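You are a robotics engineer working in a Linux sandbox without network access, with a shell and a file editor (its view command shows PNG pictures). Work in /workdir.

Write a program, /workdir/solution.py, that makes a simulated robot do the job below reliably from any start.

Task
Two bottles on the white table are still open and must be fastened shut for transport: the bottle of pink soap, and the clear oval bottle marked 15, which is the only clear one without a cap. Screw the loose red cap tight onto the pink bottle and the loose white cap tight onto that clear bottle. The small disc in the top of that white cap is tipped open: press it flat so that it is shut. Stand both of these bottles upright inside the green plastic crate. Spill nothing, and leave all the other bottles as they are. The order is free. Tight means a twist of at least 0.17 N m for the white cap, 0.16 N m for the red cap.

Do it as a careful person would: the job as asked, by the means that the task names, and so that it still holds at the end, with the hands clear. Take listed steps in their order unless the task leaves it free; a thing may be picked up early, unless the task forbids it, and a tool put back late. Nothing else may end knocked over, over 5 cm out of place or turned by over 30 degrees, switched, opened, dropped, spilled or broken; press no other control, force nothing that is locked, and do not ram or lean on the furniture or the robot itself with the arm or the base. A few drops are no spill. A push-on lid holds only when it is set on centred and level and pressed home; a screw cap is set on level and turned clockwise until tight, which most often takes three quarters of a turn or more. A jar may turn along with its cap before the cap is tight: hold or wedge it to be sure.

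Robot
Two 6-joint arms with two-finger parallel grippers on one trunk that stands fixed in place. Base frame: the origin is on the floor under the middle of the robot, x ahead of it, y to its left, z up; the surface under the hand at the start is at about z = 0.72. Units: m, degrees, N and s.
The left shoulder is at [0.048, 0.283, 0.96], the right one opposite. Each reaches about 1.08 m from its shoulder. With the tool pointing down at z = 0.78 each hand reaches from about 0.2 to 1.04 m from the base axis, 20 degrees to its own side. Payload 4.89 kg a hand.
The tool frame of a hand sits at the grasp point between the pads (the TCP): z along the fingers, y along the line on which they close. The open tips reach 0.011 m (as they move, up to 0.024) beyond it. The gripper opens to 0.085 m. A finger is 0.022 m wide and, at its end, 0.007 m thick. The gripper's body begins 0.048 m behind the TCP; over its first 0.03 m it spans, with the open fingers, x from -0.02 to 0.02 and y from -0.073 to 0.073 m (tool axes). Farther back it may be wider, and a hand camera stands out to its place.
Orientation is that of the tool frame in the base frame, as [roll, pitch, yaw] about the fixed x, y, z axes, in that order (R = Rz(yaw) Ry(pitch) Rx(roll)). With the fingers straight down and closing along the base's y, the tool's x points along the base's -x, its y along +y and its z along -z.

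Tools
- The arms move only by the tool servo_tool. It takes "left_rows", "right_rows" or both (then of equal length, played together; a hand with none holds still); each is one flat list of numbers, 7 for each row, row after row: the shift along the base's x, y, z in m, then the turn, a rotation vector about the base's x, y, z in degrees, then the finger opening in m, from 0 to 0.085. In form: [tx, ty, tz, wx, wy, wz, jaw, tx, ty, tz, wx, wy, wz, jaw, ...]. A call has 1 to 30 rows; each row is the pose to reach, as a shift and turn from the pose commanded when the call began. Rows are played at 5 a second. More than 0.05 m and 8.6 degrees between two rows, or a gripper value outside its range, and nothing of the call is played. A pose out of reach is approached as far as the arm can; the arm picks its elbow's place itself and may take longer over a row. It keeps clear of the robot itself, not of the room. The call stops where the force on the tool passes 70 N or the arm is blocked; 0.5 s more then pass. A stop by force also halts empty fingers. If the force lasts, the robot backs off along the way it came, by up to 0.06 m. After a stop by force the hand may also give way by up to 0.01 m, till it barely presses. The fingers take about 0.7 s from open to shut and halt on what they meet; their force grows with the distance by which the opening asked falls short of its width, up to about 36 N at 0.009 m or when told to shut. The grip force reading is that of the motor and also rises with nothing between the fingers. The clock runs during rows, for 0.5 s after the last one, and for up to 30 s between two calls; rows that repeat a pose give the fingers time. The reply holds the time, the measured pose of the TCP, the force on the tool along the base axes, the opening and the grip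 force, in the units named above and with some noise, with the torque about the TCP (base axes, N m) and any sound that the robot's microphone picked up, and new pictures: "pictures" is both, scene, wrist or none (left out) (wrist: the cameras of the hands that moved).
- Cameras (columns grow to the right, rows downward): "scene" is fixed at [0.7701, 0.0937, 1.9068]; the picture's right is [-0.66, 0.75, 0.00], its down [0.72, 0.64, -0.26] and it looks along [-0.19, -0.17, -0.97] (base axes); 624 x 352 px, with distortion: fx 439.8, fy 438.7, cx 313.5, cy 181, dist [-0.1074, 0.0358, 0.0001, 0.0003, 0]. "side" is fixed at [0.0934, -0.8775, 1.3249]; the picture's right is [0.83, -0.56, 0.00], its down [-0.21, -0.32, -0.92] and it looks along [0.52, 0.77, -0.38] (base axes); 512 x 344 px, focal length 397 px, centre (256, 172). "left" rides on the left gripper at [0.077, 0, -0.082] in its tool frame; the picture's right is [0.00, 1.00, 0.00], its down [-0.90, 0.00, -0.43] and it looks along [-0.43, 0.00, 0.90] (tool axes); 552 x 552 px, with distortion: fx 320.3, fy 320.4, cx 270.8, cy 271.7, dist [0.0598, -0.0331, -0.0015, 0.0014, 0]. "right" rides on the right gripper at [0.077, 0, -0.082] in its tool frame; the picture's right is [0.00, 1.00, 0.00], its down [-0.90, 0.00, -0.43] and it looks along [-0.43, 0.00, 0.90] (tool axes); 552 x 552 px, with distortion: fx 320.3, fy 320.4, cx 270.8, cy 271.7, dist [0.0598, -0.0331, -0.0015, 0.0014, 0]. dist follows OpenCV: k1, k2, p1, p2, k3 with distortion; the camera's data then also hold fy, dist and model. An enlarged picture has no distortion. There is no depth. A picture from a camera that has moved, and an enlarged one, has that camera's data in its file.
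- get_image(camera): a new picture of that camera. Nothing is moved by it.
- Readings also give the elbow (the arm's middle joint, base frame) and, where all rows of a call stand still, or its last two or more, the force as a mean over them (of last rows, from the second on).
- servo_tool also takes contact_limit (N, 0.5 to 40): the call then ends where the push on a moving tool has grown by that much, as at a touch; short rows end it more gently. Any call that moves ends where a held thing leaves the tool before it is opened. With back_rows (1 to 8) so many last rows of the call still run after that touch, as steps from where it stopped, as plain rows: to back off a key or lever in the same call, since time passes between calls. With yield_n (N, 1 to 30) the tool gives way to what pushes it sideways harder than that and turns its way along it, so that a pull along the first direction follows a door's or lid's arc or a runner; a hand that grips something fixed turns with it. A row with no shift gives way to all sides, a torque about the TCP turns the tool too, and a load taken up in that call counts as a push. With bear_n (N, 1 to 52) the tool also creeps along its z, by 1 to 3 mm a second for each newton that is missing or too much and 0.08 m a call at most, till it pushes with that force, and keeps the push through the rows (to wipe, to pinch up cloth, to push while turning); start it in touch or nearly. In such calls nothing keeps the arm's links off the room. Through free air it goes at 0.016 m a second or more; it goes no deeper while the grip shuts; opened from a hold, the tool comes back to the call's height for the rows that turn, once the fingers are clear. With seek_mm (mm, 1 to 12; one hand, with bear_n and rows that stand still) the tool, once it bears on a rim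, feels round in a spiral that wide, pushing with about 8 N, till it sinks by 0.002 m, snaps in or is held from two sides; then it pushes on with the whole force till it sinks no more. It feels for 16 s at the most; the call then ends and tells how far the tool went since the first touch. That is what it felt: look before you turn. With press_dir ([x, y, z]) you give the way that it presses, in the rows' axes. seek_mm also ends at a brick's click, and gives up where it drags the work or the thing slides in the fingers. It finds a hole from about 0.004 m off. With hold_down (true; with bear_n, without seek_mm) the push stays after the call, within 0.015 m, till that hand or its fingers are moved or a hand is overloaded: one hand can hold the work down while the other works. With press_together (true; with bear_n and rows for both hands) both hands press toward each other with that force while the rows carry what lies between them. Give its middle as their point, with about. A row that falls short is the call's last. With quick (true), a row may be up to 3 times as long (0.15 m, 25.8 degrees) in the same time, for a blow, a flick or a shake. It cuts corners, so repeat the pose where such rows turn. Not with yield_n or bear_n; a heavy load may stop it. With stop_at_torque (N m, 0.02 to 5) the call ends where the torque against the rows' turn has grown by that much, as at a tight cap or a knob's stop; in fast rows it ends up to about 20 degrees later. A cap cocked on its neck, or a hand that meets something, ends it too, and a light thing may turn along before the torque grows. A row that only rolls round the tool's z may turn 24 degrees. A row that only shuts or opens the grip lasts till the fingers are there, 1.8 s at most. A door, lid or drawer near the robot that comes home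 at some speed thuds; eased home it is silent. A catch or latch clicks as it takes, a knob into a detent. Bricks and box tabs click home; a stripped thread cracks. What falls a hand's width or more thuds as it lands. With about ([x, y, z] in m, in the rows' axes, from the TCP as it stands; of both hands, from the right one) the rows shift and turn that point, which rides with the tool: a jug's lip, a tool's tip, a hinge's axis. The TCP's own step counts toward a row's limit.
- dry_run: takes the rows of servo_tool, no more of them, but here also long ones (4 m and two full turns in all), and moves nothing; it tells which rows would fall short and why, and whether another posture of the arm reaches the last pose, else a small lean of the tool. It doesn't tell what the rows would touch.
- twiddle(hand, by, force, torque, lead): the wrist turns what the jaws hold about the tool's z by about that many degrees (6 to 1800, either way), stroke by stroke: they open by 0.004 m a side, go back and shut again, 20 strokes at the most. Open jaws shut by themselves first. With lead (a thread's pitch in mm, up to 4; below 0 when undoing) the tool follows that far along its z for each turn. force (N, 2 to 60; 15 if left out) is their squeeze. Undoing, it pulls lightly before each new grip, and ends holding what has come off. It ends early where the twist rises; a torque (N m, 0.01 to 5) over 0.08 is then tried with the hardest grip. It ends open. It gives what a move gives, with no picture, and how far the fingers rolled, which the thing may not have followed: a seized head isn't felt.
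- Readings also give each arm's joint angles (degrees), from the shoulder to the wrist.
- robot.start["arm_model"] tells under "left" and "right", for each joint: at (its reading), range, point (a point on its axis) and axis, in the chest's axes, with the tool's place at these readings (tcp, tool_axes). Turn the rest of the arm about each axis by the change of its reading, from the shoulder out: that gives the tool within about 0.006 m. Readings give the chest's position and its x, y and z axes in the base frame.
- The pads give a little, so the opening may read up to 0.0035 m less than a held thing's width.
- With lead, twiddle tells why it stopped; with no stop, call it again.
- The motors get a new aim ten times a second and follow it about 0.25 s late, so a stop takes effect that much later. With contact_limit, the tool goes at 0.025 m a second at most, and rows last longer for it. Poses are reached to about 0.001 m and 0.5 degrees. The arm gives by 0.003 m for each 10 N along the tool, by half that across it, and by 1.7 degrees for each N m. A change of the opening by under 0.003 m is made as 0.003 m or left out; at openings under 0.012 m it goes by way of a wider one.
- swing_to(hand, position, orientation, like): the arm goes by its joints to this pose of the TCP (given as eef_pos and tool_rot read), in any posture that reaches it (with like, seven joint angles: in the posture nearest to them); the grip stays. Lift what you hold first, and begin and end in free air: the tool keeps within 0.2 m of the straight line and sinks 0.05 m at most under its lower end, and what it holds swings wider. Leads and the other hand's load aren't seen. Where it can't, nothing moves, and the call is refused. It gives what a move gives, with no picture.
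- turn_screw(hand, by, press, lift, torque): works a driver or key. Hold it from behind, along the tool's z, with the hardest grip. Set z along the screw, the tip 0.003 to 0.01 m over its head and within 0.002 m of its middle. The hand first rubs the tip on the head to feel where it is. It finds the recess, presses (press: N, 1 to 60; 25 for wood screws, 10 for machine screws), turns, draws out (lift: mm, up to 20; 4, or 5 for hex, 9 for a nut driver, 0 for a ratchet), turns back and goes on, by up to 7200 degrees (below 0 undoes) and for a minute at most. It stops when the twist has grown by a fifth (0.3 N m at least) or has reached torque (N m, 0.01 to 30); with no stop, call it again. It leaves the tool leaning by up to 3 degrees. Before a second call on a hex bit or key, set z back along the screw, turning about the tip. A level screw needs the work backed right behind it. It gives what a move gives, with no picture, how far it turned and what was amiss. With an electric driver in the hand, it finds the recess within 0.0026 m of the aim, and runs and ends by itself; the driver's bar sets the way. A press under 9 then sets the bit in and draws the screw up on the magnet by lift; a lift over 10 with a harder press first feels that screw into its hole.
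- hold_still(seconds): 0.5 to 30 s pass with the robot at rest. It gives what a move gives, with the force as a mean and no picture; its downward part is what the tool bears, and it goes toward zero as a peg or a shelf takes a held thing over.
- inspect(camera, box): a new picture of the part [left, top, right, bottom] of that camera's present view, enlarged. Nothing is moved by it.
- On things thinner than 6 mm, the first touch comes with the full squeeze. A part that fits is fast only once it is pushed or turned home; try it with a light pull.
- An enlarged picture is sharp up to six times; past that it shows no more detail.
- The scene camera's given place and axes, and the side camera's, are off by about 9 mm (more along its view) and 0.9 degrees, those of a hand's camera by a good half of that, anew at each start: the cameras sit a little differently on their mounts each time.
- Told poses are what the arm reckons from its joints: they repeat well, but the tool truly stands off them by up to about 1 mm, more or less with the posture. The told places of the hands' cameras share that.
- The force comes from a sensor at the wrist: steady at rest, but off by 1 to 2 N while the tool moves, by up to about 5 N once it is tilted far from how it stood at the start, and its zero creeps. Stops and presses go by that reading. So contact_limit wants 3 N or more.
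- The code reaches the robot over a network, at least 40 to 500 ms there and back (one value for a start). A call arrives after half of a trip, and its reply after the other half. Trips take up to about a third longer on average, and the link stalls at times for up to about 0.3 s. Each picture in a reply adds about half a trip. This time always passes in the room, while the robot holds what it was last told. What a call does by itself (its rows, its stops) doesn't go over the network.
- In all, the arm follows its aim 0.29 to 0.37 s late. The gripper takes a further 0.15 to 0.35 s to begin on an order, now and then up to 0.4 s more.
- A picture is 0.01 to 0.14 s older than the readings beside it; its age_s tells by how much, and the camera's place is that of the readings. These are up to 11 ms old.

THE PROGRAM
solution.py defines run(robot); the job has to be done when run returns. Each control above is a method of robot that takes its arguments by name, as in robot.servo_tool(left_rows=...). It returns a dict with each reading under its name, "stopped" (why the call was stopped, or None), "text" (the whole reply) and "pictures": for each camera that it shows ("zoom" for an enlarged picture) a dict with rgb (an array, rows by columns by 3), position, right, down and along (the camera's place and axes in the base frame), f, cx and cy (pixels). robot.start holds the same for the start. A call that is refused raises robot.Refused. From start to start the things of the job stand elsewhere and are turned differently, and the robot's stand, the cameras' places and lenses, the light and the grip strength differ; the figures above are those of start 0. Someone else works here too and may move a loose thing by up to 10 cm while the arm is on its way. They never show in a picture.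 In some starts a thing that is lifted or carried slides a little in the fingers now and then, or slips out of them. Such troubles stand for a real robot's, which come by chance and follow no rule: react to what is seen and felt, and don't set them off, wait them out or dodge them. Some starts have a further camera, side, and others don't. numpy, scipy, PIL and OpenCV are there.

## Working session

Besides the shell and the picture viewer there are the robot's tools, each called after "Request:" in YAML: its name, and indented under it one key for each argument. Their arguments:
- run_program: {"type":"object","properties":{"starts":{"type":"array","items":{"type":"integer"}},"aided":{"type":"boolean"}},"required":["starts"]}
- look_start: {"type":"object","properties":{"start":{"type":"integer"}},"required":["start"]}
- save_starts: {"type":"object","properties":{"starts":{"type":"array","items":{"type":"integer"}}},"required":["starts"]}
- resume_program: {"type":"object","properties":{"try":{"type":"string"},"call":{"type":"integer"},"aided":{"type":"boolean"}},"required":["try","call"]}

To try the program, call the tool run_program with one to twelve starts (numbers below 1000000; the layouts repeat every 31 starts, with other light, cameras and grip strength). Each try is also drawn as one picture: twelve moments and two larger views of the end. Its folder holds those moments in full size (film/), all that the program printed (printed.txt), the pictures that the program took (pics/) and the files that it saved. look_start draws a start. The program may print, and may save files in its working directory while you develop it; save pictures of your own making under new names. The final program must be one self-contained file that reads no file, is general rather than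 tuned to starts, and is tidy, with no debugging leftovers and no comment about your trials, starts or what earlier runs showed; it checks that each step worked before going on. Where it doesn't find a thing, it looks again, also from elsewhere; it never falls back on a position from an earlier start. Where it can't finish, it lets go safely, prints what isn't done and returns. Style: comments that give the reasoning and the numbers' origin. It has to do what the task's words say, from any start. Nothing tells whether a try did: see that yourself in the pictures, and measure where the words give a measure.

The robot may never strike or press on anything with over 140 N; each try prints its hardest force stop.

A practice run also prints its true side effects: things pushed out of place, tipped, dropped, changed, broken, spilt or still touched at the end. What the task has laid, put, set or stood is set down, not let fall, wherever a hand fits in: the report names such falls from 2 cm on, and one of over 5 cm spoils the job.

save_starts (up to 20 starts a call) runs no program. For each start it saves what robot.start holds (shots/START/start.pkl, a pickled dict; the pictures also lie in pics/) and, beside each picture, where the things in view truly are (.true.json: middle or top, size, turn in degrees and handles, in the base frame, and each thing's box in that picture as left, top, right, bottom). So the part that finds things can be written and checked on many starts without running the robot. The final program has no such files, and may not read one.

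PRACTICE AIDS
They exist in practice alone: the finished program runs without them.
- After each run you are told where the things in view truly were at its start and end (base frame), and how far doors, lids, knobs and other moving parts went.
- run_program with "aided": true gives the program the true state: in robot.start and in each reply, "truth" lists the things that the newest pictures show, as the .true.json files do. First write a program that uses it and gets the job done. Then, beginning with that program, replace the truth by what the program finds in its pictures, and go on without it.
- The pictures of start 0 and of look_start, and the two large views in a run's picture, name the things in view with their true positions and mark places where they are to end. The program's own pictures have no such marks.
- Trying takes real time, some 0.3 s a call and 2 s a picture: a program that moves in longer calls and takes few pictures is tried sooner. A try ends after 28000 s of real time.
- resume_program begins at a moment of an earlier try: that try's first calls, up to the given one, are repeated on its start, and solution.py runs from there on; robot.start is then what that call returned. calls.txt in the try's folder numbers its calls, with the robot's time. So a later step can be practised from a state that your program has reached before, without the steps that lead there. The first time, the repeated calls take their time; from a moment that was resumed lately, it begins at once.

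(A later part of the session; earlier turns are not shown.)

Request:
run_program:
  starts: [0,1,3,4,5,7,8,10,11,14,16,17]
  aided: true

```text
start 0: the program ran to its end; ended at 584 s after 366 calls; force stops 0; side effects: none; picture: runs/022_start0/film.png
truly, at the start (base frame, m): pink soap bottle middle [0.676, 0.056, 0.792], turned 94.0 degrees; oil bottle middle [0.443, 0.268, 0.797], turned 116.0 degrees; first oil bottle press disc middle [0.5, 0.22, 0.745], turned to 22.0 degrees (shut 0.0, open 22.0); plastic crate middle [0.676, -0.277, 0.805], turned 20.0 degrees
truly, at the end (base frame, m): pink soap bottle middle [0.676, 0.056, 0.792], turned 94.0 degrees; oil bottle middle [0.443, 0.268, 0.797], turned 116.0 degrees; first oil bottle press disc middle [0.5, 0.22, 0.745], turned to 22.0 degrees (shut 0.0, open 22.0); plastic crate middle [0.676, -0.277, 0.805], turned 20.0 degrees
truly, parts that move: first oil bottle press disc turns from 0 (shut) to 22 (open) degrees: 22 at the start, 22 to 22 on the way, 22 at the end; third oil bottle press disc turns from 0 (shut) to 22 (open) degrees: 0 at the start, 0 to 0 on the way, 0 at the end; second oil bottle press disc turns from 0 (shut) to 22 (open) degrees: 0 at the start, 0 to 0 on the way, 0 at the end; far sanitiser bottle press disc turns from 0 (shut) to 22 (open) degrees: 0 at the start, 0 to 0 on the way, 0 at the end
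[(np.str_('red cap'), 'put_cap_on', 0, 0.43526513901685104), (np.str_('pink bottle'), 'put_in_crate', 0, 0.6241226571530512)]
Starting over from a fresh look: forced drop.
   t 82.5 pic 20 ['work', 'put_cap_on', 'travel', 'move', '_dropping']
Starting over from a fresh look: there is no room to stand the red cap up.
   t 137.9 pic 36 ['work', 'stand_up', 'turn']
Starting over from a fresh look: there is no room to stand the red cap up.
   t 193.5 pic 52 ['work', 'stand_up', 'turn']
Starting over from a fresh look: there is no room to stand the red cap up.
   t 247.8 pic 68 ['work', 'stand_up', 'turn']
Starting over from a fresh look: there is no room to stand the red cap up.
   t 303.7 pic 84 ['work', 'stand_up', 'turn']
Starting over from a fresh look: there is no room to stand the red cap up.
   t 357.3 pic 100 ['work', 'stand_up', 'turn']
Starting over from a fresh look: there is no room to stand the red cap up.
   t 414.5 pic 116 ['work', 'stand_up', 'turn']
Starting over from a fresh look: there is no room to stand the red cap up.
   t 470.2 pic 132 ['work', 'stand_up', 'turn']
Starting over from a fresh look: there is no room to stand the red cap up.
   t 522.6 pic 148 ['work', 'stand_up', 'turn']
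Starting over from a fresh look: there is no room to stand the red cap up.
   t 577.8 pic 164 ['work', 'stand_up', 'turn']
Not done for the pink bottle: put its cap on, screw its cap down, tighten its cap, stand it in the crate.
Not done for the oval bottle: put its cap on, screw its cap down, tighten its cap, shut its disc, stand it in the crate.
t 584.3 cpu 33 pics 164

start 1: the program ran to its end; ended at 691 s after 418 calls; force stops 0; side effects: none; picture: runs/022_start1/film.png
truly, at the start (base frame, m): pink soap bottle middle [0.676, 0.071, 0.792], turned 64.0 degrees; oil bottle middle [0.654, 0.41, 0.797], turned -9.0 degrees; first oil bottle press disc middle [0.5, 0.22, 0.745], turned to 22.0 degrees (shut 0.0, open 22.0); plastic crate middle [0.601, -0.344, 0.805], turned 177.0 degrees; white cap middle [0.5, 0.22, 0.731], turned -90.0 degrees; red cap middle [0.51, 0.08, 0.73], turned -90.0 degrees
truly, at the end (base frame, m): pink soap bottle middle [0.666, -0.354, 0.804], turned 164.0 degrees; oil bottle middle [0.527, -0.337, 0.809], turned 94.0 degrees; first oil bottle press disc middle [0.527, -0.337, 0.894], turned to 0.0 degrees (shut 0.0, open 22.0); plastic crate middle [0.601, -0.344, 0.805], turned 177.0 degrees; white cap middle [0.527, -0.337, 0.88], turned -52.0 degrees
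truly, parts that move: first oil bottle press disc turns from 0 (shut) to 22 (open) degrees: 22 at the start, 0 to 22 on the way, 0 at the end; second oil bottle press disc turns from 0 (shut) to 22 (open) degrees: 0 at the start, 0 to 0 on the way, 0 at the end; third oil bottle press disc turns from 0 (shut) to 22 (open) degrees: 0 at the start, 0 to 0 on the way, 0 at the end; far sanitiser bottle press disc turns from 0 (shut) to 22 (open) degrees: 0 at the start, 0 to 0 on the way, 0 at the end; near sanitiser bottle press disc turns from 0 (shut) to 22 (open) degrees: 14 at the start, 14 to 14 on the way, 14 at the end; fifth oil bottle press disc turns from 0 (shut) to 22 (open) degrees: 0 at the start, 0 to 0 on the way, 0 at the end
[(np.str_('pink bottle'), 'put_in_crate', 0.1000572176715354, None)]
Starting over from a fresh look: forced drop.
   t 464.1 pic 57 ['work', 'put_in_crate', 'carry', 'move', '_dropping']
Both bottles are shut and stand in the crate.
t 690.5 cpu 21 pics 92

start 3: the program ran to its end; ended at 730 s after 470 calls; force stops 0; side effects: soap/cap was dropped, not set down; oil/cap was dropped, not set down; picture: runs/022_start3/film.png
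truly, at the start (base frame, m): pink soap bottle middle [0.654, 0.319, 0.792], turned 165.0 degrees; oil bottle middle [0.698, 0.439, 0.797], turned 140.0 degrees; first oil bottle press disc middle [0.5, 0.22, 0.745], turned to 22.0 degrees (shut 0.0, open 22.0); plastic crate middle [0.582, -0.337, 0.805], turned -83.0 degrees; white cap middle [0.5, 0.22, 0.731], turned -90.0 degrees
truly, at the end (base frame, m): pink soap bottle middle [0.571, -0.272, 0.804], turned -143.0 degrees; oil bottle middle [0.592, -0.41, 0.809], turned -87.0 degrees; first oil bottle press disc middle [0.592, -0.41, 0.894], turned to 0.0 degrees (shut 0.0, open 22.0); plastic crate middle [0.582, -0.337, 0.805], turned -83.0 degrees; white cap middle [0.592, -0.41, 0.88], turned -153.0 degrees
truly, parts that move: first oil bottle press disc turns from 0 (shut) to 22 (open) degrees: 22 at the start, -0 to 22 on the way, 0 at the end; near sanitiser bottle press disc turns from 0 (shut) to 22 (open) degrees: 14 at the start, 14 to 14 on the way, 14 at the end; second oil bottle press disc turns from 0 (shut) to 22 (open) degrees: 0 at the start, 0 to 0 on the way, 0 at the end; fourth oil bottle press disc turns from 0 (shut) to 22 (open) degrees: 0 at the start, 0 to 0 on the way, 0 at the end
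[(np.str_('white cap'), 'put_cap_on', 0, 0.7148731161789943), (np.str_('pink bottle'), 'put_in_crate', 0, 0.3423761018804381)]
Starting over from a fresh look: forced drop.
   t 135.7 pic 28 ['work', 'put_cap_on', 'travel', 'move', '_dropping']
Starting over from a fresh look: forced drop.
   t 550.3 pic 83 ['work', 'put_in_crate', 'carry', 'move', '_dropping']
Both bottles are shut and stand in the crate.
t 730.4 cpu 29 pics 114

start 4: the program ran to its end; ended at 790 s after 408 calls; force stops 0; side effects: none; picture: runs/022_start4/film.png
truly, at the start (base frame, m): pink soap bottle middle [0.704, 0.273, 0.792], turned 69.0 degrees; oil bottle middle [0.589, 0.185, 0.797], turned -125.0 degrees; first oil bottle press disc middle [0.5, 0.22, 0.745], turned to 22.0 degrees (shut 0.0, open 22.0); plastic crate middle [0.635, -0.177, 0.805], turned -5.0 degrees; near sanitiser bottle press disc middle [1.011, 0.322, 0.882], turned to 14.0 degrees (shut 0.0, open 22.0); white cap middle [1.012, 0.321, 0.868], turned -52.0 degrees; white cap middle [0.5, 0.22, 0.731], turned -90.0 degrees
truly, at the end (base frame, m): pink soap bottle middle [0.702, -0.184, 0.804], turned -15.0 degrees; oil bottle middle [0.562, -0.17, 0.809], turned 87.0 degrees; first oil bottle press disc middle [0.562, -0.17, 0.894], turned to 0.6 degrees (shut 0.0, open 22.0); plastic crate middle [0.635, -0.177, 0.805], turned -5.0 degrees
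truly, parts that move: first oil bottle press disc turns from 0 (shut) to 22 (open) degrees: 22 at the start, 0.1 to 22 on the way, 0.6 at the end; near sanitiser bottle press disc turns from 0 (shut) to 22 (open) degrees: 14 at the start, 14 to 14 on the way, 14 at the end; second oil bottle press disc turns from 0 (shut) to 22 (open) degrees: 0 at the start, 0 to 0 on the way, 0 at the end; fourth oil bottle press disc turns from 0 (shut) to 22 (open) degrees: 0 at the start, 0 to 0 on the way, 0 at the end; third oil bottle press disc turns from 0 (shut) to 22 (open) degrees: 0 at the start, 0 to 0 on the way, 0 at the end; eighth oil bottle press disc turns from 0 (shut) to 22 (open) degrees: 0 at the start, 0 to 0 on the way, 0 at the end; far sanitiser bottle press disc turns from 0 (shut) to 22 (open) degrees: 0 at the start, 0 to 0 on the way, 0 at the end; ninth oil bottle press disc turns from 0 (shut) to 22 (open) degrees: 0 at the start, 0 to 0 on the way, 0 at the end
[(np.str_('pink bottle'), 'put_in_crate', 0.17333656268210904, None)]
Starting over from a fresh look: forced drop.
   t 548.0 pic 59 ['work', 'put_in_crate', 'carry', 'move', '_dropping']
Both bottles are shut and stand in the crate.
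t 790.2 cpu 20 pics 91

start 5: the program ran to its end; ended at 522 s after 354 calls; force stops 0; side effects: none; picture: runs/022_start5/film.png
truly, at the start (base frame, m): pink soap bottle middle [0.599, 0.09, 0.792], turned 120.0 degrees; oil bottle middle [0.546, 0.347, 0.797], turned -98.0 degrees; first oil bottle press disc middle [0.4, 0.17, 0.745], turned to 22.0 degrees (shut 0.0, open 22.0); plastic crate middle [0.471, -0.364, 0.805], turned -76.0 degrees; white cap middle [0.4, 0.17, 0.731], turned -90.0 degrees
truly, at the end (base frame, m): pink soap bottle middle [0.483, -0.434, 0.804], turned -48.0 degrees; oil bottle middle [0.451, -0.296, 0.809], turned 87.0 degrees; first oil bottle press disc middle [0.451, -0.296, 0.894], turned to 0.5 degrees (shut 0.0, open 22.0); plastic crate middle [0.471, -0.364, 0.805], turned -76.0 degrees; red cap middle [0.483, -0.434, 0.87], turned 29.0 degrees; white cap middle [0.451, -0.296, 0.88], turned 37.0 degrees
truly, parts that move: first oil bottle press disc turns from 0 (shut) to 22 (open) degrees: 22 at the start, -0 to 22 on the way, 0.5 at the end; second oil bottle press disc turns from 0 (shut) to 22 (open) degrees: 0 at the start, 0 to 0 on the way, 0 at the end; third oil bottle press disc turns from 0 (shut) to 22 (open) degrees: 0 at the start, 0 to 0 on the way, 0 at the end; near sanitiser bottle press disc turns from 0 (shut) to 22 (open) degrees: 14 at the start, 14 to 14 on the way, 14 at the end; far sanitiser bottle press disc turns from 0 (shut) to 22 (open) degrees: 0 at the start, 0 to 0 on the way, 0 at the end
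[(np.str_('oval bottle'), 'put_in_crate', 0.1556072639075472, None)]
Starting over from a fresh look: forced drop.
   t 313.7 pic 48 ['work', 'put_in_crate', 'carry', 'move', '_dropping']
Both bottles are shut and stand in the crate.
t 521.9 cpu 16 pics 81

start 7: the program ran to its end; ended at 746 s after 455 calls; force stops 0; side effects: none; picture: runs/022_start7/film.png
truly, at the start (base frame, m): pink soap bottle middle [0.588, 0.088, 0.792], turned -106.0 degrees; oil bottle middle [0.577, 0.335, 0.797], turned 32.0 degrees; first oil bottle press disc middle [0.5, 0.22, 0.745], turned to 22.0 degrees (shut 0.0, open 22.0); plastic crate middle [0.635, -0.278, 0.805], turned -70.0 degrees; white cap middle [0.5, 0.22, 0.731], turned -90.0 degrees; red cap middle [0.51, 0.08, 0.73], turned -90.0 degrees
truly, at the end (base frame, m): pink soap bottle middle [0.65, -0.344, 0.804], turned 92.0 degrees; oil bottle middle [0.602, -0.213, 0.809], turned -86.0 degrees; first oil bottle press disc middle [0.602, -0.213, 0.894], turned to 0.0 degrees (shut 0.0, open 22.0); plastic crate middle [0.635, -0.278, 0.805], turned -70.0 degrees
truly, parts that move: first oil bottle press disc turns from 0 (shut) to 22 (open) degrees: 22 at the start, -0 to 22 on the way, 0 at the end; second oil bottle press disc turns from 0 (shut) to 22 (open) degrees: 0 at the start, 0 to 0 on the way, 0 at the end; third oil bottle press disc turns from 0 (shut) to 22 (open) degrees: 0 at the start, 0 to 0 on the way, 0 at the end; near sanitiser bottle press disc turns from 0 (shut) to 22 (open) degrees: 14 at the start, 14 to 14 on the way, 14 at the end; far sanitiser bottle press disc turns from 0 (shut) to 22 (open) degrees: 0 at the start, 0 to 0 on the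 way, 0 at the end
[(np.str_('red cap'), 'put_cap_on', 0.10330368133801723, None), (np.str_('pink bottle'), 'put_in_crate', 0.11166325692681045, None)]
Starting over from a fresh look: forced drop.
   t 66.9 pic 19 ['work', 'put_cap_on', 'move', '_dropping']
Starting over from a fresh look: forced drop.
   t 524.5 pic 77 ['work', 'put_in_crate', 'carry', 'move', '_dropping']
Both bottles are shut and stand in the crate.
t 746.4 cpu 24 pics 112

start 8: the program ran to its end; ended at 1111 s after 549 calls; force stops 0; side effects: none; picture: runs/022_start8/film.png
truly, at the start (base frame, m): pink soap bottle middle [0.536, 0.285, 0.792], turned 127.0 degrees; oil bottle middle [0.378, 0.351, 0.797], turned 142.0 degrees; first oil bottle press disc middle [0.4, 0.27, 0.745], turned to 22.0 degrees (shut 0.0, open 22.0); plastic crate middle [0.505, -0.166, 0.805], turned -114.0 degrees; red cap middle [0.41, 0.13, 0.73], turned -90.0 degrees
truly, at the end (base frame, m): pink soap bottle middle [0.535, -0.105, 0.804], turned 41.0 degrees; oil bottle middle [0.475, -0.229, 0.809], turned -82.0 degrees; first oil bottle press disc middle [0.475, -0.229, 0.894], turned to 1.6 degrees (shut 0.0, open 22.0); plastic crate middle [0.505, -0.166, 0.805], turned -114.0 degrees
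truly, parts that move: first oil bottle press disc turns from 0 (shut) to 22 (open) degrees: 22 at the start, -0 to 22 on the way, 1.6 at the end; near sanitiser bottle press disc turns from 0 (shut) to 22 (open) degrees: 14 at the start, 14 to 14 on the way, 14 at the end; second oil bottle press disc turns from 0 (shut) to 22 (open) degrees: 0 at the start, 0 to 0 on the way, 0 at the end; third oil bottle press disc turns from 0 (shut) to 22 (open) degrees: 0 at the start, 0 to 0 on the way, 0 at the end; far sanitiser bottle press disc turns from 0 (shut) to 22 (open) degrees: 0 at the start, 0 to 0 on the way, 0 at the end
[(np.str_('oval bottle'), 'put_in_crate', 0, 0.3978166515499918)]
Starting over from a fresh look: forced drop.
   t 419.0 pic 48 ['work', 'put_in_crate', 'carry', 'move', '_dropping']
Starting over from a fresh look: the pink bottle did not come up with its cap.
   t 633.4 pic 72 ['work', 'fasten', 'hold', 'bring_to_station', 'lift_bottle']
Starting over from a fresh look: the left arm stopped in row 3 (left hand): the held thing left the tool; the commanded pose is now the measured one.
   t 635.1 pic 72 ['make_safe', 'move', '_dropping', 'play']
Starting over from a fresh look: the right arm stopped in row 5 (right hand): the held thing left the tool; the commanded pose is now the measured one.
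   t 864.0 pic 96 ['work', 'put_in_crate', 'carry', 'move', '_dropping', 'play']
Both bottles are shut and stand in the crate.
t 1110.3 cpu 46 pics 128

start 10: the program ran to its end; ended at 405 s after 305 calls; force stops 0; side effects: none; picture: runs/022_start10/film.png
truly, at the start (base frame, m): pink soap bottle middle [0.589, 0.065, 0.792], turned 128.0 degrees; oil bottle middle [0.578, 0.153, 0.797], turned -167.0 degrees; first oil bottle press disc middle [0.45, 0.17, 0.745], turned to 22.0 degrees (shut 0.0, open 22.0); plastic crate middle [0.591, -0.3, 0.805], turned -16.0 degrees; white cap middle [0.45, 0.17, 0.731], turned -90.0 degrees; red cap middle [0.46, 0.03, 0.73], turned -90.0 degrees
truly, at the end (base frame, m): pink soap bottle middle [0.589, 0.065, 0.792], turned 128.0 degrees; oil bottle middle [0.578, 0.153, 0.797], turned -167.0 degrees; first oil bottle press disc middle [0.45, 0.17, 0.745], turned to 22.0 degrees (shut 0.0, open 22.0); plastic crate middle [0.591, -0.3, 0.805], turned -16.0 degrees
truly, parts that move: first oil bottle press disc turns from 0 (shut) to 22 (open) degrees: 22 at the start, 22 to 22 on the way, 22 at the end; second oil bottle press disc turns from 0 (shut) to 22 (open) degrees: 0 at the start, 0 to 0 on the way, 0 at the end; third oil bottle press disc turns from 0 (shut) to 22 (open) degrees: 0 at the start, 0 to 0 on the way, 0 at the end; near sanitiser bottle press disc turns from 0 (shut) to 22 (open) degrees: 14 at the start, 14 to 14 on the way, 14 at the end; far sanitiser bottle press disc turns from 0 (shut) to 22 (open) degrees: 0 at the start, 0 to 0 on the way, 0 at the end
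[(np.str_('red cap'), 'put_cap_on', 0, 0.5042573999751135), (np.str_('pink bottle'), 'put_in_crate', 0.0913276807894671, None)]
Starting over from a fresh look: forced drop.
   t 64.5 pic 19 ['work', 'put_cap_on', 'travel', 'move', '_dropping']
Starting over from a fresh look: the red cap was not found.
   t 103.4 pic 34 ['survey', 'find']
Starting over from a fresh look: the red cap was not found.
   t 141.1 pic 49 ['survey', 'find']
Starting over from a fresh look: the red cap was not found.
   t 176.2 pic 61 ['survey', 'find']
Starting over from a fresh look: the red cap was not found.
   t 212.0 pic 73 ['survey', 'find']
Starting over from a fresh look: the red cap was not found.
   t 253.7 pic 88 ['survey', 'find']
Starting over from a fresh look: the red cap was not found.
   t 287.2 pic 100 ['survey', 'find']
Starting over from a fresh look: the red cap was not found.
   t 328.9 pic 115 ['survey', 'find']
Starting over from a fresh look: the red cap was not found.
   t 365.4 pic 130 ['survey', 'find']
Starting over from a fresh look: the red cap was not found.
   t 397.3 pic 142 ['survey', 'find']
Not done for the pink bottle: put its cap on, screw its cap down, tighten its cap, stand it in the crate.
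Not done for the oval bottle: put its cap on, screw its cap down, tighten its cap, shut its disc, stand it in the crate.
t 404.6 cpu 32 pics 142

start 11: the program ran to its end; ended at 1181 s after 577 calls; force stops 0; side effects: none; picture: runs/022_start11/film.png
truly, at the start (base frame, m): pink soap bottle middle [0.7, 0.099, 0.792], turned -41.0 degrees; oil bottle middle [0.589, 0.333, 0.797], turned 152.0 degrees; first oil bottle press disc middle [0.5, 0.17, 0.745], turned to 22.0 degrees (shut 0.0, open 22.0); plastic crate middle [0.643, -0.292, 0.805], turned 82.0 degrees; red cap middle [0.51, 0.03, 0.73], turned -90.0 degrees; white cap middle [0.5, 0.17, 0.731], turned -90.0 degrees
truly, at the end (base frame, m): pink soap bottle middle [0.701, 0.1, 0.792], turned 151.0 degrees; oil bottle middle [0.589, 0.333, 0.797], turned 152.0 degrees; first oil bottle press disc middle [0.707, 0.322, 0.733], turned to 4.6 degrees (shut 0.0, open 22.0); plastic crate middle [0.643, -0.292, 0.805], turned 82.0 degrees
truly, parts that move: first oil bottle press disc turns from 0 (shut) to 22 (open) degrees: 22 at the start, -0 to 22 on the way, 4.6 at the end; second oil bottle press disc turns from 0 (shut) to 22 (open) degrees: 0 at the start, 0 to 0 on the way, 0 at the end; third oil bottle press disc turns from 0 (shut) to 22 (open) degrees: 0 at the start, 0 to 0 on the way, 0 at the end; near sanitiser bottle press disc turns from 0 (shut) to 22 (open) degrees: 14 at the start, 14 to 14 on the way, 14 at the end; fourth oil bottle press disc turns from 0 (shut) to 22 (open) degrees: 0 at the start, 0 to 0 on the way, 0 at the end
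[(np.str_('white cap'), 'put_cap_on', 0, 0.5037903118912416), (np.str_('pink bottle'), 'put_in_crate', 0.17837855266148775, None)]
Starting over from a fresh look: forced drop.
   t 184.8 pic 28 ['work', 'put_cap_on', 'travel', 'move', '_dropping']
Starting over from a fresh look: the white cap was not found.
   t 291.4 pic 56 ['survey', 'find']
Starting over from a fresh look: the white cap is not where it was.
   t 468.2 pic 83 ['work', 'stand_up', 'confirm', 'circle', 'glance']
Starting over from a fresh look: the white cap was not found.
   t 550.1 pic 102 ['survey', 'find']
Starting over from a fresh look: the white cap is not where it was.
   t 667.3 pic 122 ['work', 'stand_up', 'confirm', 'circle', 'glance']
Starting over from a fresh look: the white cap is not where it was.
   t 779.6 pic 142 ['work', 'stand_up', 'confirm', 'circle', 'glance']
Starting over from a fresh look: the white cap was not found.
   t 854.1 pic 161 ['survey', 'find']
Starting over from a fresh look: the white cap is not where it was.
   t 967.5 pic 181 ['work', 'stand_up', 'confirm', 'circle', 'glance']
Starting over from a fresh look: the views of the white cap do not agree.
   t 1095.7 pic 204 ['work', 'stand_up', 'confirm', 'circle']
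Starting over from a fresh look: the white cap was not found.
   t 1175.2 pic 223 ['survey', 'find']
Not done for the pink bottle: tighten its cap, stand it in the crate.
Not done for the oval bottle: put its cap on, screw its cap down, tighten its cap, shut its disc, stand it in the crate.
t 1180.9 cpu 78 pics 223

start 14: the program ran to its end; ended at 865 s after 555 calls; force stops 0; side effects: none; picture: runs/022_start14/film.png
truly, at the start (base frame, m): pink soap bottle middle [0.574, 0.009, 0.792], turned -169.0 degrees; oil bottle middle [0.697, 0.32, 0.797], turned -102.0 degrees; first oil bottle press disc middle [0.5, 0.22, 0.745], turned to 22.0 degrees (shut 0.0, open 22.0); plastic crate middle [0.563, -0.319, 0.805], turned 72.0 degrees; white cap middle [0.5, 0.22, 0.731], turned -90.0 degrees
truly, at the end (base frame, m): pink soap bottle middle [0.583, -0.252, 0.804], turned -68.0 degrees; oil bottle middle [0.54, -0.386, 0.809], turned 86.0 degrees; first oil bottle press disc middle [0.54, -0.386, 0.894], turned to 0.0 degrees (shut 0.0, open 22.0); plastic crate middle [0.563, -0.319, 0.805], turned 72.0 degrees; white cap middle [0.54, -0.386, 0.88], turned -126.0 degrees
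truly, parts that move: first oil bottle press disc turns from 0 (shut) to 22 (open) degrees: 22 at the start, -0 to 22 on the way, 0 at the end; third oil bottle press disc turns from 0 (shut) to 22 (open) degrees: 0 at the start, 0 to 0 on the way, 0 at the end; near sanitiser bottle press disc turns from 0 (shut) to 22 (open) degrees: 14 at the start, 14 to 14 on the way, 14 at the end; second oil bottle press disc turns from 0 (shut) to 22 (open) degrees: 0 at the start, 0 to 0 on the way, 0 at the end; fourth oil bottle press disc turns from 0 (shut) to 22 (open) degrees: 0 at the start, 0 to 0 on the way, 0 at the end
[(np.str_('white cap'), 'put_cap_on', 0.12676600622886802, None), (np.str_('pink bottle'), 'put_in_crate', 0.10698061742933748, None)]
Starting over from a fresh look: forced drop.
   t 133.4 pic 28 ['work', 'put_cap_on', 'move', '_dropping']
Starting over from a fresh look: the white cap is not where it was.
   t 224.7 pic 53 ['work', 'stand_up', 'confirm', 'circle', 'glance']
Starting over from a fresh look: forced drop.
   t 657.5 pic 107 ['work', 'put_in_crate', 'carry', 'move', '_dropping']
Both bottles are shut and stand in the crate.
t 865.4 cpu 38 pics 142

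start 16: the program ran to its end; ended at 604 s after 362 calls; force stops 0; side effects: oil was dropped, not set down; soap/cap was dropped, not set down; oil/cap was dropped, not set down; picture: runs/022_start16/film.png
truly, at the start (base frame, m): pink soap bottle middle [0.369, -0.049, 0.792], turned 73.0 degrees; oil bottle middle [0.601, 0.367, 0.797], turned -111.0 degrees; first oil bottle press disc middle [0.4, 0.17, 0.745], turned to 22.0 degrees (shut 0.0, open 22.0); plastic crate middle [0.506, -0.349, 0.805], turned 162.0 degrees; near sanitiser bottle press disc middle [0.911, 0.272, 0.882], turned to 14.0 degrees (shut 0.0, open 22.0); white cap middle [0.912, 0.272, 0.868], turned -52.0 degrees; white cap middle [0.4, 0.17, 0.731], turned -90.0 degrees
truly, at the end (base frame, m): pink soap bottle middle [0.075, -0.185, 0.073], turned -61.0 degrees; oil bottle middle [0.437, -0.038, 0.737], turned 157.0 degrees; first oil bottle press disc middle [0.404, -0.116, 0.741], turned to 0.8 degrees (shut 0.0, open 22.0); plastic crate middle [0.506, -0.349, 0.805], turned 162.0 degrees
truly, parts that move: first oil bottle press disc turns from 0 (shut) to 22 (open) degrees: 22 at the start, -0 to 22 on the way, 0.8 at the end; near sanitiser bottle press disc turns from 0 (shut) to 22 (open) degrees: 14 at the start, 14 to 14 on the way, 14 at the end; fourth oil bottle press disc turns from 0 (shut) to 22 (open) degrees: 0 at the start, 0 to 0 on the way, 0 at the end; second oil bottle press disc turns from 0 (shut) to 22 (open) degrees: 0 at the start, 0 to 0 on the way, 0 at the end; third oil bottle press disc turns from 0 (shut) to 22 (open) degrees: 0 at the start, 0 to 0 on the way, 0 at the end
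[(np.str_('oval bottle'), 'put_in_crate', 0, 0.43408645441731913)]
Starting over from a fresh look: forced drop.
   t 338.5 pic 48 ['work', 'put_in_crate', 'carry', 'move', '_dropping']
Starting over from a fresh look: the pink bottle was not found.
   t 364.4 pic 57 ['survey', 'find']
Starting over from a fresh look: the pink bottle was not found.
   t 390.7 pic 63 ['survey', 'find']
Starting over from a fresh look: the pink bottle was not found.
   t 418.5 pic 69 ['survey', 'find']
Starting over from a fresh look: the pink bottle was not found.
   t 448.6 pic 75 ['survey', 'find']
Starting over from a fresh look: the pink bottle was not found.
   t 474.9 pic 81 ['survey', 'find']
Starting over from a fresh look: the pink bottle was not found.
   t 503.6 pic 87 ['survey', 'find']
Starting over from a fresh look: the pink bottle was not found.
   t 534.1 pic 93 ['survey', 'find']
Starting over from a fresh look: the pink bottle was not found.
   t 562.2 pic 99 ['survey', 'find']
Starting over from a fresh look: the pink bottle was not found.
   t 591.4 pic 105 ['survey', 'find']
Not done for the pink bottle: tighten its cap, stand it in the crate.
Not done for the oval bottle: stand it in the crate.
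t 603.7 cpu 62 pics 105

start 17: the program ran to its end; ended at 977 s after 573 calls; force stops 0; side effects: soap was dropped, not set down; picture: runs/022_start17/film.png
truly, at the start (base frame, m): pink soap bottle middle [0.428, 0.036, 0.792], turned 2.0 degrees; oil bottle middle [0.456, 0.154, 0.797], turned -109.0 degrees; first oil bottle press disc middle [0.5, 0.22, 0.745], turned to 22.0 degrees (shut 0.0, open 22.0); plastic crate middle [0.656, -0.276, 0.805], turned 163.0 degrees; white cap middle [0.5, 0.22, 0.731], turned -90.0 degrees; red cap middle [0.51, 0.08, 0.73], turned -90.0 degrees
truly, at the end (base frame, m): pink soap bottle middle [0.581, -0.158, 0.76], turned -113.0 degrees; oil bottle middle [0.585, -0.26, 0.809], turned 86.0 degrees; first oil bottle press disc middle [0.585, -0.26, 0.894], turned to 2.4 degrees (shut 0.0, open 22.0); plastic crate middle [0.656, -0.276, 0.805], turned 163.0 degrees
truly, parts that move: first oil bottle press disc turns from 0 (shut) to 22 (open) degrees: 22 at the start, -0 to 22 on the way, 2.4 at the end; third oil bottle press disc turns from 0 (shut) to 22 (open) degrees: 0 at the start, 0 to 0 on the way, 0 at the end
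[(np.str_('white cap'), 'put_cap_on', 0.06362048384554786, None), (np.str_('pink bottle'), 'put_in_crate', 0, 0.7385520104407128)]
Starting over from a fresh look: forced drop.
   t 154.1 pic 29 ['work', 'put_cap_on', 'move', '_dropping']
Starting over from a fresh look: forced drop.
   t 546.5 pic 74 ['work', 'put_in_crate', 'carry', 'move', '_dropping']
Starting over from a fresh look: there is no room to stand the pink bottle up.
   t 603.8 pic 89 ['work', 'stand_up', 'turn']
Starting over from a fresh look: there is no room to stand the pink bottle up.
   t 653.7 pic 101 ['work', 'stand_up', 'turn']
Starting over from a fresh look: there is no room to stand the pink bottle up.
   t 705.8 pic 113 ['work', 'stand_up', 'turn']
Starting over from a fresh look: there is no room to stand the pink bottle up.
   t 758.2 pic 125 ['work', 'stand_up', 'turn']
Starting over from a fresh look: there is no room to stand the pink bottle up.
   t 810.5 pic 137 ['work', 'stand_up', 'turn']
Starting over from a fresh look: there is no room to stand the pink bottle up.
   t 865.3 pic 149 ['work', 'stand_up', 'turn']
Starting over from a fresh look: there is no room to stand the pink bottle up.
   t 918.5 pic 161 ['work', 'stand_up', 'turn']
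Starting over from a fresh look: there is no room to stand the pink bottle up.
   t 971.0 pic 173 ['work', 'stand_up', 'turn']
Not done for the pink bottle: stand it in the crate.
Not done for the oval bottle: the last check that it stands in the crate.
t 977.1 cpu 46 pics 173
```

```bash
cd /workdir; for s in 3 16; do echo == $s; cut -c1-170 runs/022_start$s/log.txt | grep -v "pic \|likely\|glance\|circle\|bare" | head -60; done
```

```text
== 3
  14.2 crate 0.76 [ 0.576 -0.338  0.72 ] 96.0
  14.2 candidate pink bottle [0.656 0.314 0.72 ] [0. 0. 1.]
  26.5 candidate red cap [0.512 0.082 0.72 ] [0. 0. 1.]
  33.4 cap axis [0. 0. 1.]
  33.4 candidate oval bottle [0.704 0.438 0.72 ] [0. 0. 1.]
  42.6 candidate white cap [0.5   0.218 0.72 ] [0. 0. 1.]
  49.9 cap axis [0. 0. 1.]
  49.9 crate 0.83 [ 0.576 -0.338  0.72 ] 97.0
  49.9 pick red cap [  0.511    0.0799   0.749  -23.2889   0.    ] room 0.079
  69.5 slide red cap 0.9 [-0.   0.1 -0.3]
  74.4 set on depth 12.4 aside [0. 0. 0.]
  89.6 run down [ 0.4  0.6 -1.9] [-0.03 -0.11  0.05]
 110.2 run down [ 1.1  0.1 -1.6] [-0.05  0.08  0.1 ]
 117.0 pick white cap [ 0.501   0.2198  0.7515 -8.3478  0.    ] room 0.107
 130.8 FORCED DROP white cap 7 10
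 135.7 TROUBLE forced drop [ 0.6997  0.4392  0.9596 13.8002 -0.1   ] [ 0.3499 -0.5496  1.1997 -0.1     0.8   ]
 146.9 crate 0.85 [ 0.582 -0.338  0.72 ] 96.0
 146.9 candidate pink bottle [0.6593 0.314  0.72  ] [0. 0. 1.]
 158.4 candidate oval bottle [0.6993 0.4389 0.72  ] [0. 0. 1.]
 164.6 candidate white cap [0.7587 0.4993 0.7329] [ 0.71 -0.71  0.  ]
 174.5 candidate white cap [0.432 0.366 0.72 ] [0. 0. 1.]
 177.2 candidate white cap [0.4286 0.3787 0.7329] [ 0.26 -0.97  0.  ]
 182.3 cap axis [ 0.2363 -0.9717  0.    ]
 182.3 crate 0.87 [ 0.582 -0.338  0.72 ] 97.0
 182.3 turn white cap [ 0.2363 -0.9717  0.    ] [  0.4338   0.3548   0.7475 -76.3333 -45.    ] [  0.5066   0.3542   0.7475 -76.3333  45.    ]
 205.9 touch down True [ 0.2 -0.6  1. ]
 222.6 cap axis [0. 0. 1.]
 222.6 pick white cap [0.5117 0.3391 0.7515 6.8347 0.    ] room 0.065
 240.8 slide white cap 0.73 [-0.  -0.5 -1.5]
 246.1 set on depth 12.3 aside [0. 0. 0.]
 261.7 run down [ 0.   0.  -2.4] [-0.1  -0.17  0.03]
 282.4 run down [ 0.3  0.5 -1.4] [-0.05 -0.02  0.06]
 289.2 station [0.52 0.24 0.72] -90.0 -57.0
 302.1 weight oval bottle 2.1
 311.8 touch down True [0.6 0.3 0.3]
 357.4 twist [0.21 0.23 0.29 0.28 0.32] after -19.2 [0.6 0.4 0.1] 21.2
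 370.6 press -1.1 -1.9 [-4.6 -4.9 43.5]
 383.9 press -1.0 -1.6 [-4.2 -4.4 43.4]
 398.1 disc [0.98 0.97 1.  ]
 413.9 crate 0.67 [ 0.582 -0.338  0.72 ] 97.0
 430.0 weight oval bottle 2.1
 446.2 touch down True [-0.3  0.   0.2]
 452.0 station [0.56 0.22 0.72] -90.0 0.0
 467.3 weight pink bottle 3.3
 473.6 touch down True [ 0.3 -0.3  0.4]
 506.8 twist [0.22 0.24 0.28 0.31] after -16.6 [ 0.   0.5 -0.9] 21.0
 522.9 station [0.56 0.22 0.72] -90.0 0.0
 527.1 crate 0.68 [ 0.582 -0.338  0.72 ] 97.0
 541.3 weight pink bottle 2.8
 543.7 FORCED DROP pink bottle 6 20
 550.3 TROUBLE forced drop [ 0.3499  0.5506  1.2    -0.0995  0.3   ] [ 0.5736 -0.2692  1.0805 42.7     0.1   ]
 566.7 crate 0.76 [ 0.581 -0.339  0.72 ] 98.0
 566.7 candidate pink bottle [ 0.5739 -0.2689  0.732 ] [0. 0. 1.]
 579.4 candidate pink bottle [0.484  0.1039 0.7484] [0. 1. 0.]
 598.0 candidate oval bottle [ 0.5914 -0.4076  0.732 ] [-0. -0.  1.]
 613.1 disc [0.98 0.97 0.99]
 613.1 crate 0.76 [ 0.581 -0.339  0.72 ] 98.0
 618.6 turn pink bottle [-0.1263  0.9918 -0.0186] [  0.4883   0.1857   0.7532  97.2564 -45.    ] [ 0.541   0.1824  0.8015 97.2564 46.0673]
 639.2 touch down True [0.1 0.7 1.2]
 672.2 crate 0.66 [ 0.581 -0.339  0.72 ] 98.0
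== 16
  12.8 crate 0.82 [ 0.497 -0.353  0.72 ] 162.0
  12.8 candidate pink bottle [ 0.364 -0.054  0.72 ] [0. 0. 1.]
  24.7 candidate red cap [0.412 0.03  0.72 ] [0. 0. 1.]
  31.2 cap axis [0. 0. 1.]
  31.2 candidate oval bottle [0.604 0.366 0.72 ] [0. 0. 1.]
  40.4 candidate white cap [0.4  0.17 0.72] [0. 0. 1.]
  48.4 cap axis [0. 0. 1.]
  48.4 crate 0.84 [ 0.507 -0.353  0.72 ] 162.0
  48.4 pick red cap [  0.4114   0.0293   0.749  -63.2699   0.    ] room 0.01
  67.6 slide red cap 1.08 [0.  0.9 0. ]
  72.8 set on depth 12.2 aside [0. 0. 0.]
  88.8 run down [ 0.9 -0.5 -2.2] [-0.11  0.06  0.05]
 110.1 run down [-0.4 -0.5 -1.5] [0.08 0.04 0.03]
 117.1 pick white cap [  0.4016   0.1694   0.7515 -17.8422   0.    ] room 0.128
 136.1 slide white cap 0.75 [-0.  -0.2 -1.2]
 141.6 set on depth 12.2 aside [0. 0. 0.]
 157.5 run down [ 1.1  0.7 -2.4] [-0.06 -0.07  0.04]
 178.6 run down [-0.6  0.  -1.5] [0.13 0.1  0.04]
 182.1 station [0.52 0.24 0.72] -90.0 8.667
 196.9 weight oval bottle 1.0
 203.8 touch down True [ 0.5 -0.6  0.2]
 252.8 twist [0.2  0.23 0.25 0.33 0.31] after -19.5 [ 0.7 -0.1  0.5] 41.6
 266.3 press -1.0 -1.6 [-3.2 -4.7 42.8]
 280.0 press -1.0 -1.6 [-3.5 -4.6 44.4]
 295.1 disc [0.99 0.98 0.99]
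 312.3 crate 0.88 [ 0.502 -0.348  0.72 ] 162.0
 329.0 weight oval bottle 1.9
 331.4 FORCED DROP oval bottle 9 22
 338.5 TROUBLE forced drop [ 0.3501  0.5495  1.1995 -0.299   0.3   ] [ 0.4382 -0.3017  1.0911 45.601   0.3   ]
 358.1 crate 0.85 [ 0.502 -0.348  0.72 ] 162.0
 358.1 candidate pink bottle [ 0.3717 -0.0541  0.72  ] [0. 0. 1.]
 364.4 TROUBLE the pink bottle was not found [ 0.3725 -0.0545  0.9705 77.1007 -0.4   ] [ 0.3501 -0.5503  1.1998  0.0005  0.1   ]
 390.7 crate 0.79 [ 0.502 -0.348  0.72 ] 162.0
 390.7 TROUBLE the pink bottle was not found [ 0.4002 -0.239   1.1203  0.0997  0.2   ] [ 0.3505 -0.5505  1.1999  0.0021 -0.3   ]
 418.5 crate 0.79 [ 0.507 -0.348  0.72 ] 162.0
 418.5 TROUBLE the pink bottle was not found [ 0.4498 -0.2202  1.2006 -0.0998 -0.1   ] [ 0.3511 -0.5497  1.1998  0.      0.1   ]
 448.6 crate 0.84 [ 0.502 -0.348  0.72 ] 162.0
 448.6 TROUBLE the pink bottle was not found [ 0.5006 -0.1806  1.1498  0.2    -0.    ] [ 0.3507 -0.55    1.2     0.      0.    ]
 474.9 crate 0.81 [ 0.502 -0.348  0.72 ] 162.0
 474.9 TROUBLE the pink bottle was not found [ 0.3991 -0.2398  1.1197 -0.2     0.4   ] [ 0.3499 -0.5504  1.2005  0.0005  0.1   ]
 503.6 crate 0.8 [ 0.507 -0.348  0.72 ] 162.0
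 503.6 TROUBLE the pink bottle was not found [ 0.4494 -0.2199  1.2008 -0.0997  0.1   ] [ 0.3502 -0.5489  1.1998 -0.0005  0.1   ]
 534.1 crate 0.84 [ 0.502 -0.348  0.72 ] 162.0
 534.1 TROUBLE the pink bottle was not found [ 0.501  -0.1791  1.1508  0.     -0.    ] [ 0.3497 -0.5502  1.2004 -0.0995  0.1   ]
 562.2 crate 0.81 [ 0.502 -0.348  0.72 ] 162.0
 562.2 TROUBLE the pink bottle was not found [ 0.4001 -0.2396  1.12   -0.0002 -0.1   ] [ 0.3501 -0.5502  1.2003 -0.1002  0.1   ]
 591.4 crate 0.79 [ 0.507 -0.348  0.72 ] 162.0
 591.4 TROUBLE the pink bottle was not found [ 0.4504 -0.2206  1.1998  0.199   0.2   ] [ 0.351  -0.5499  1.2002 -0.0007 -0.2   ]
```

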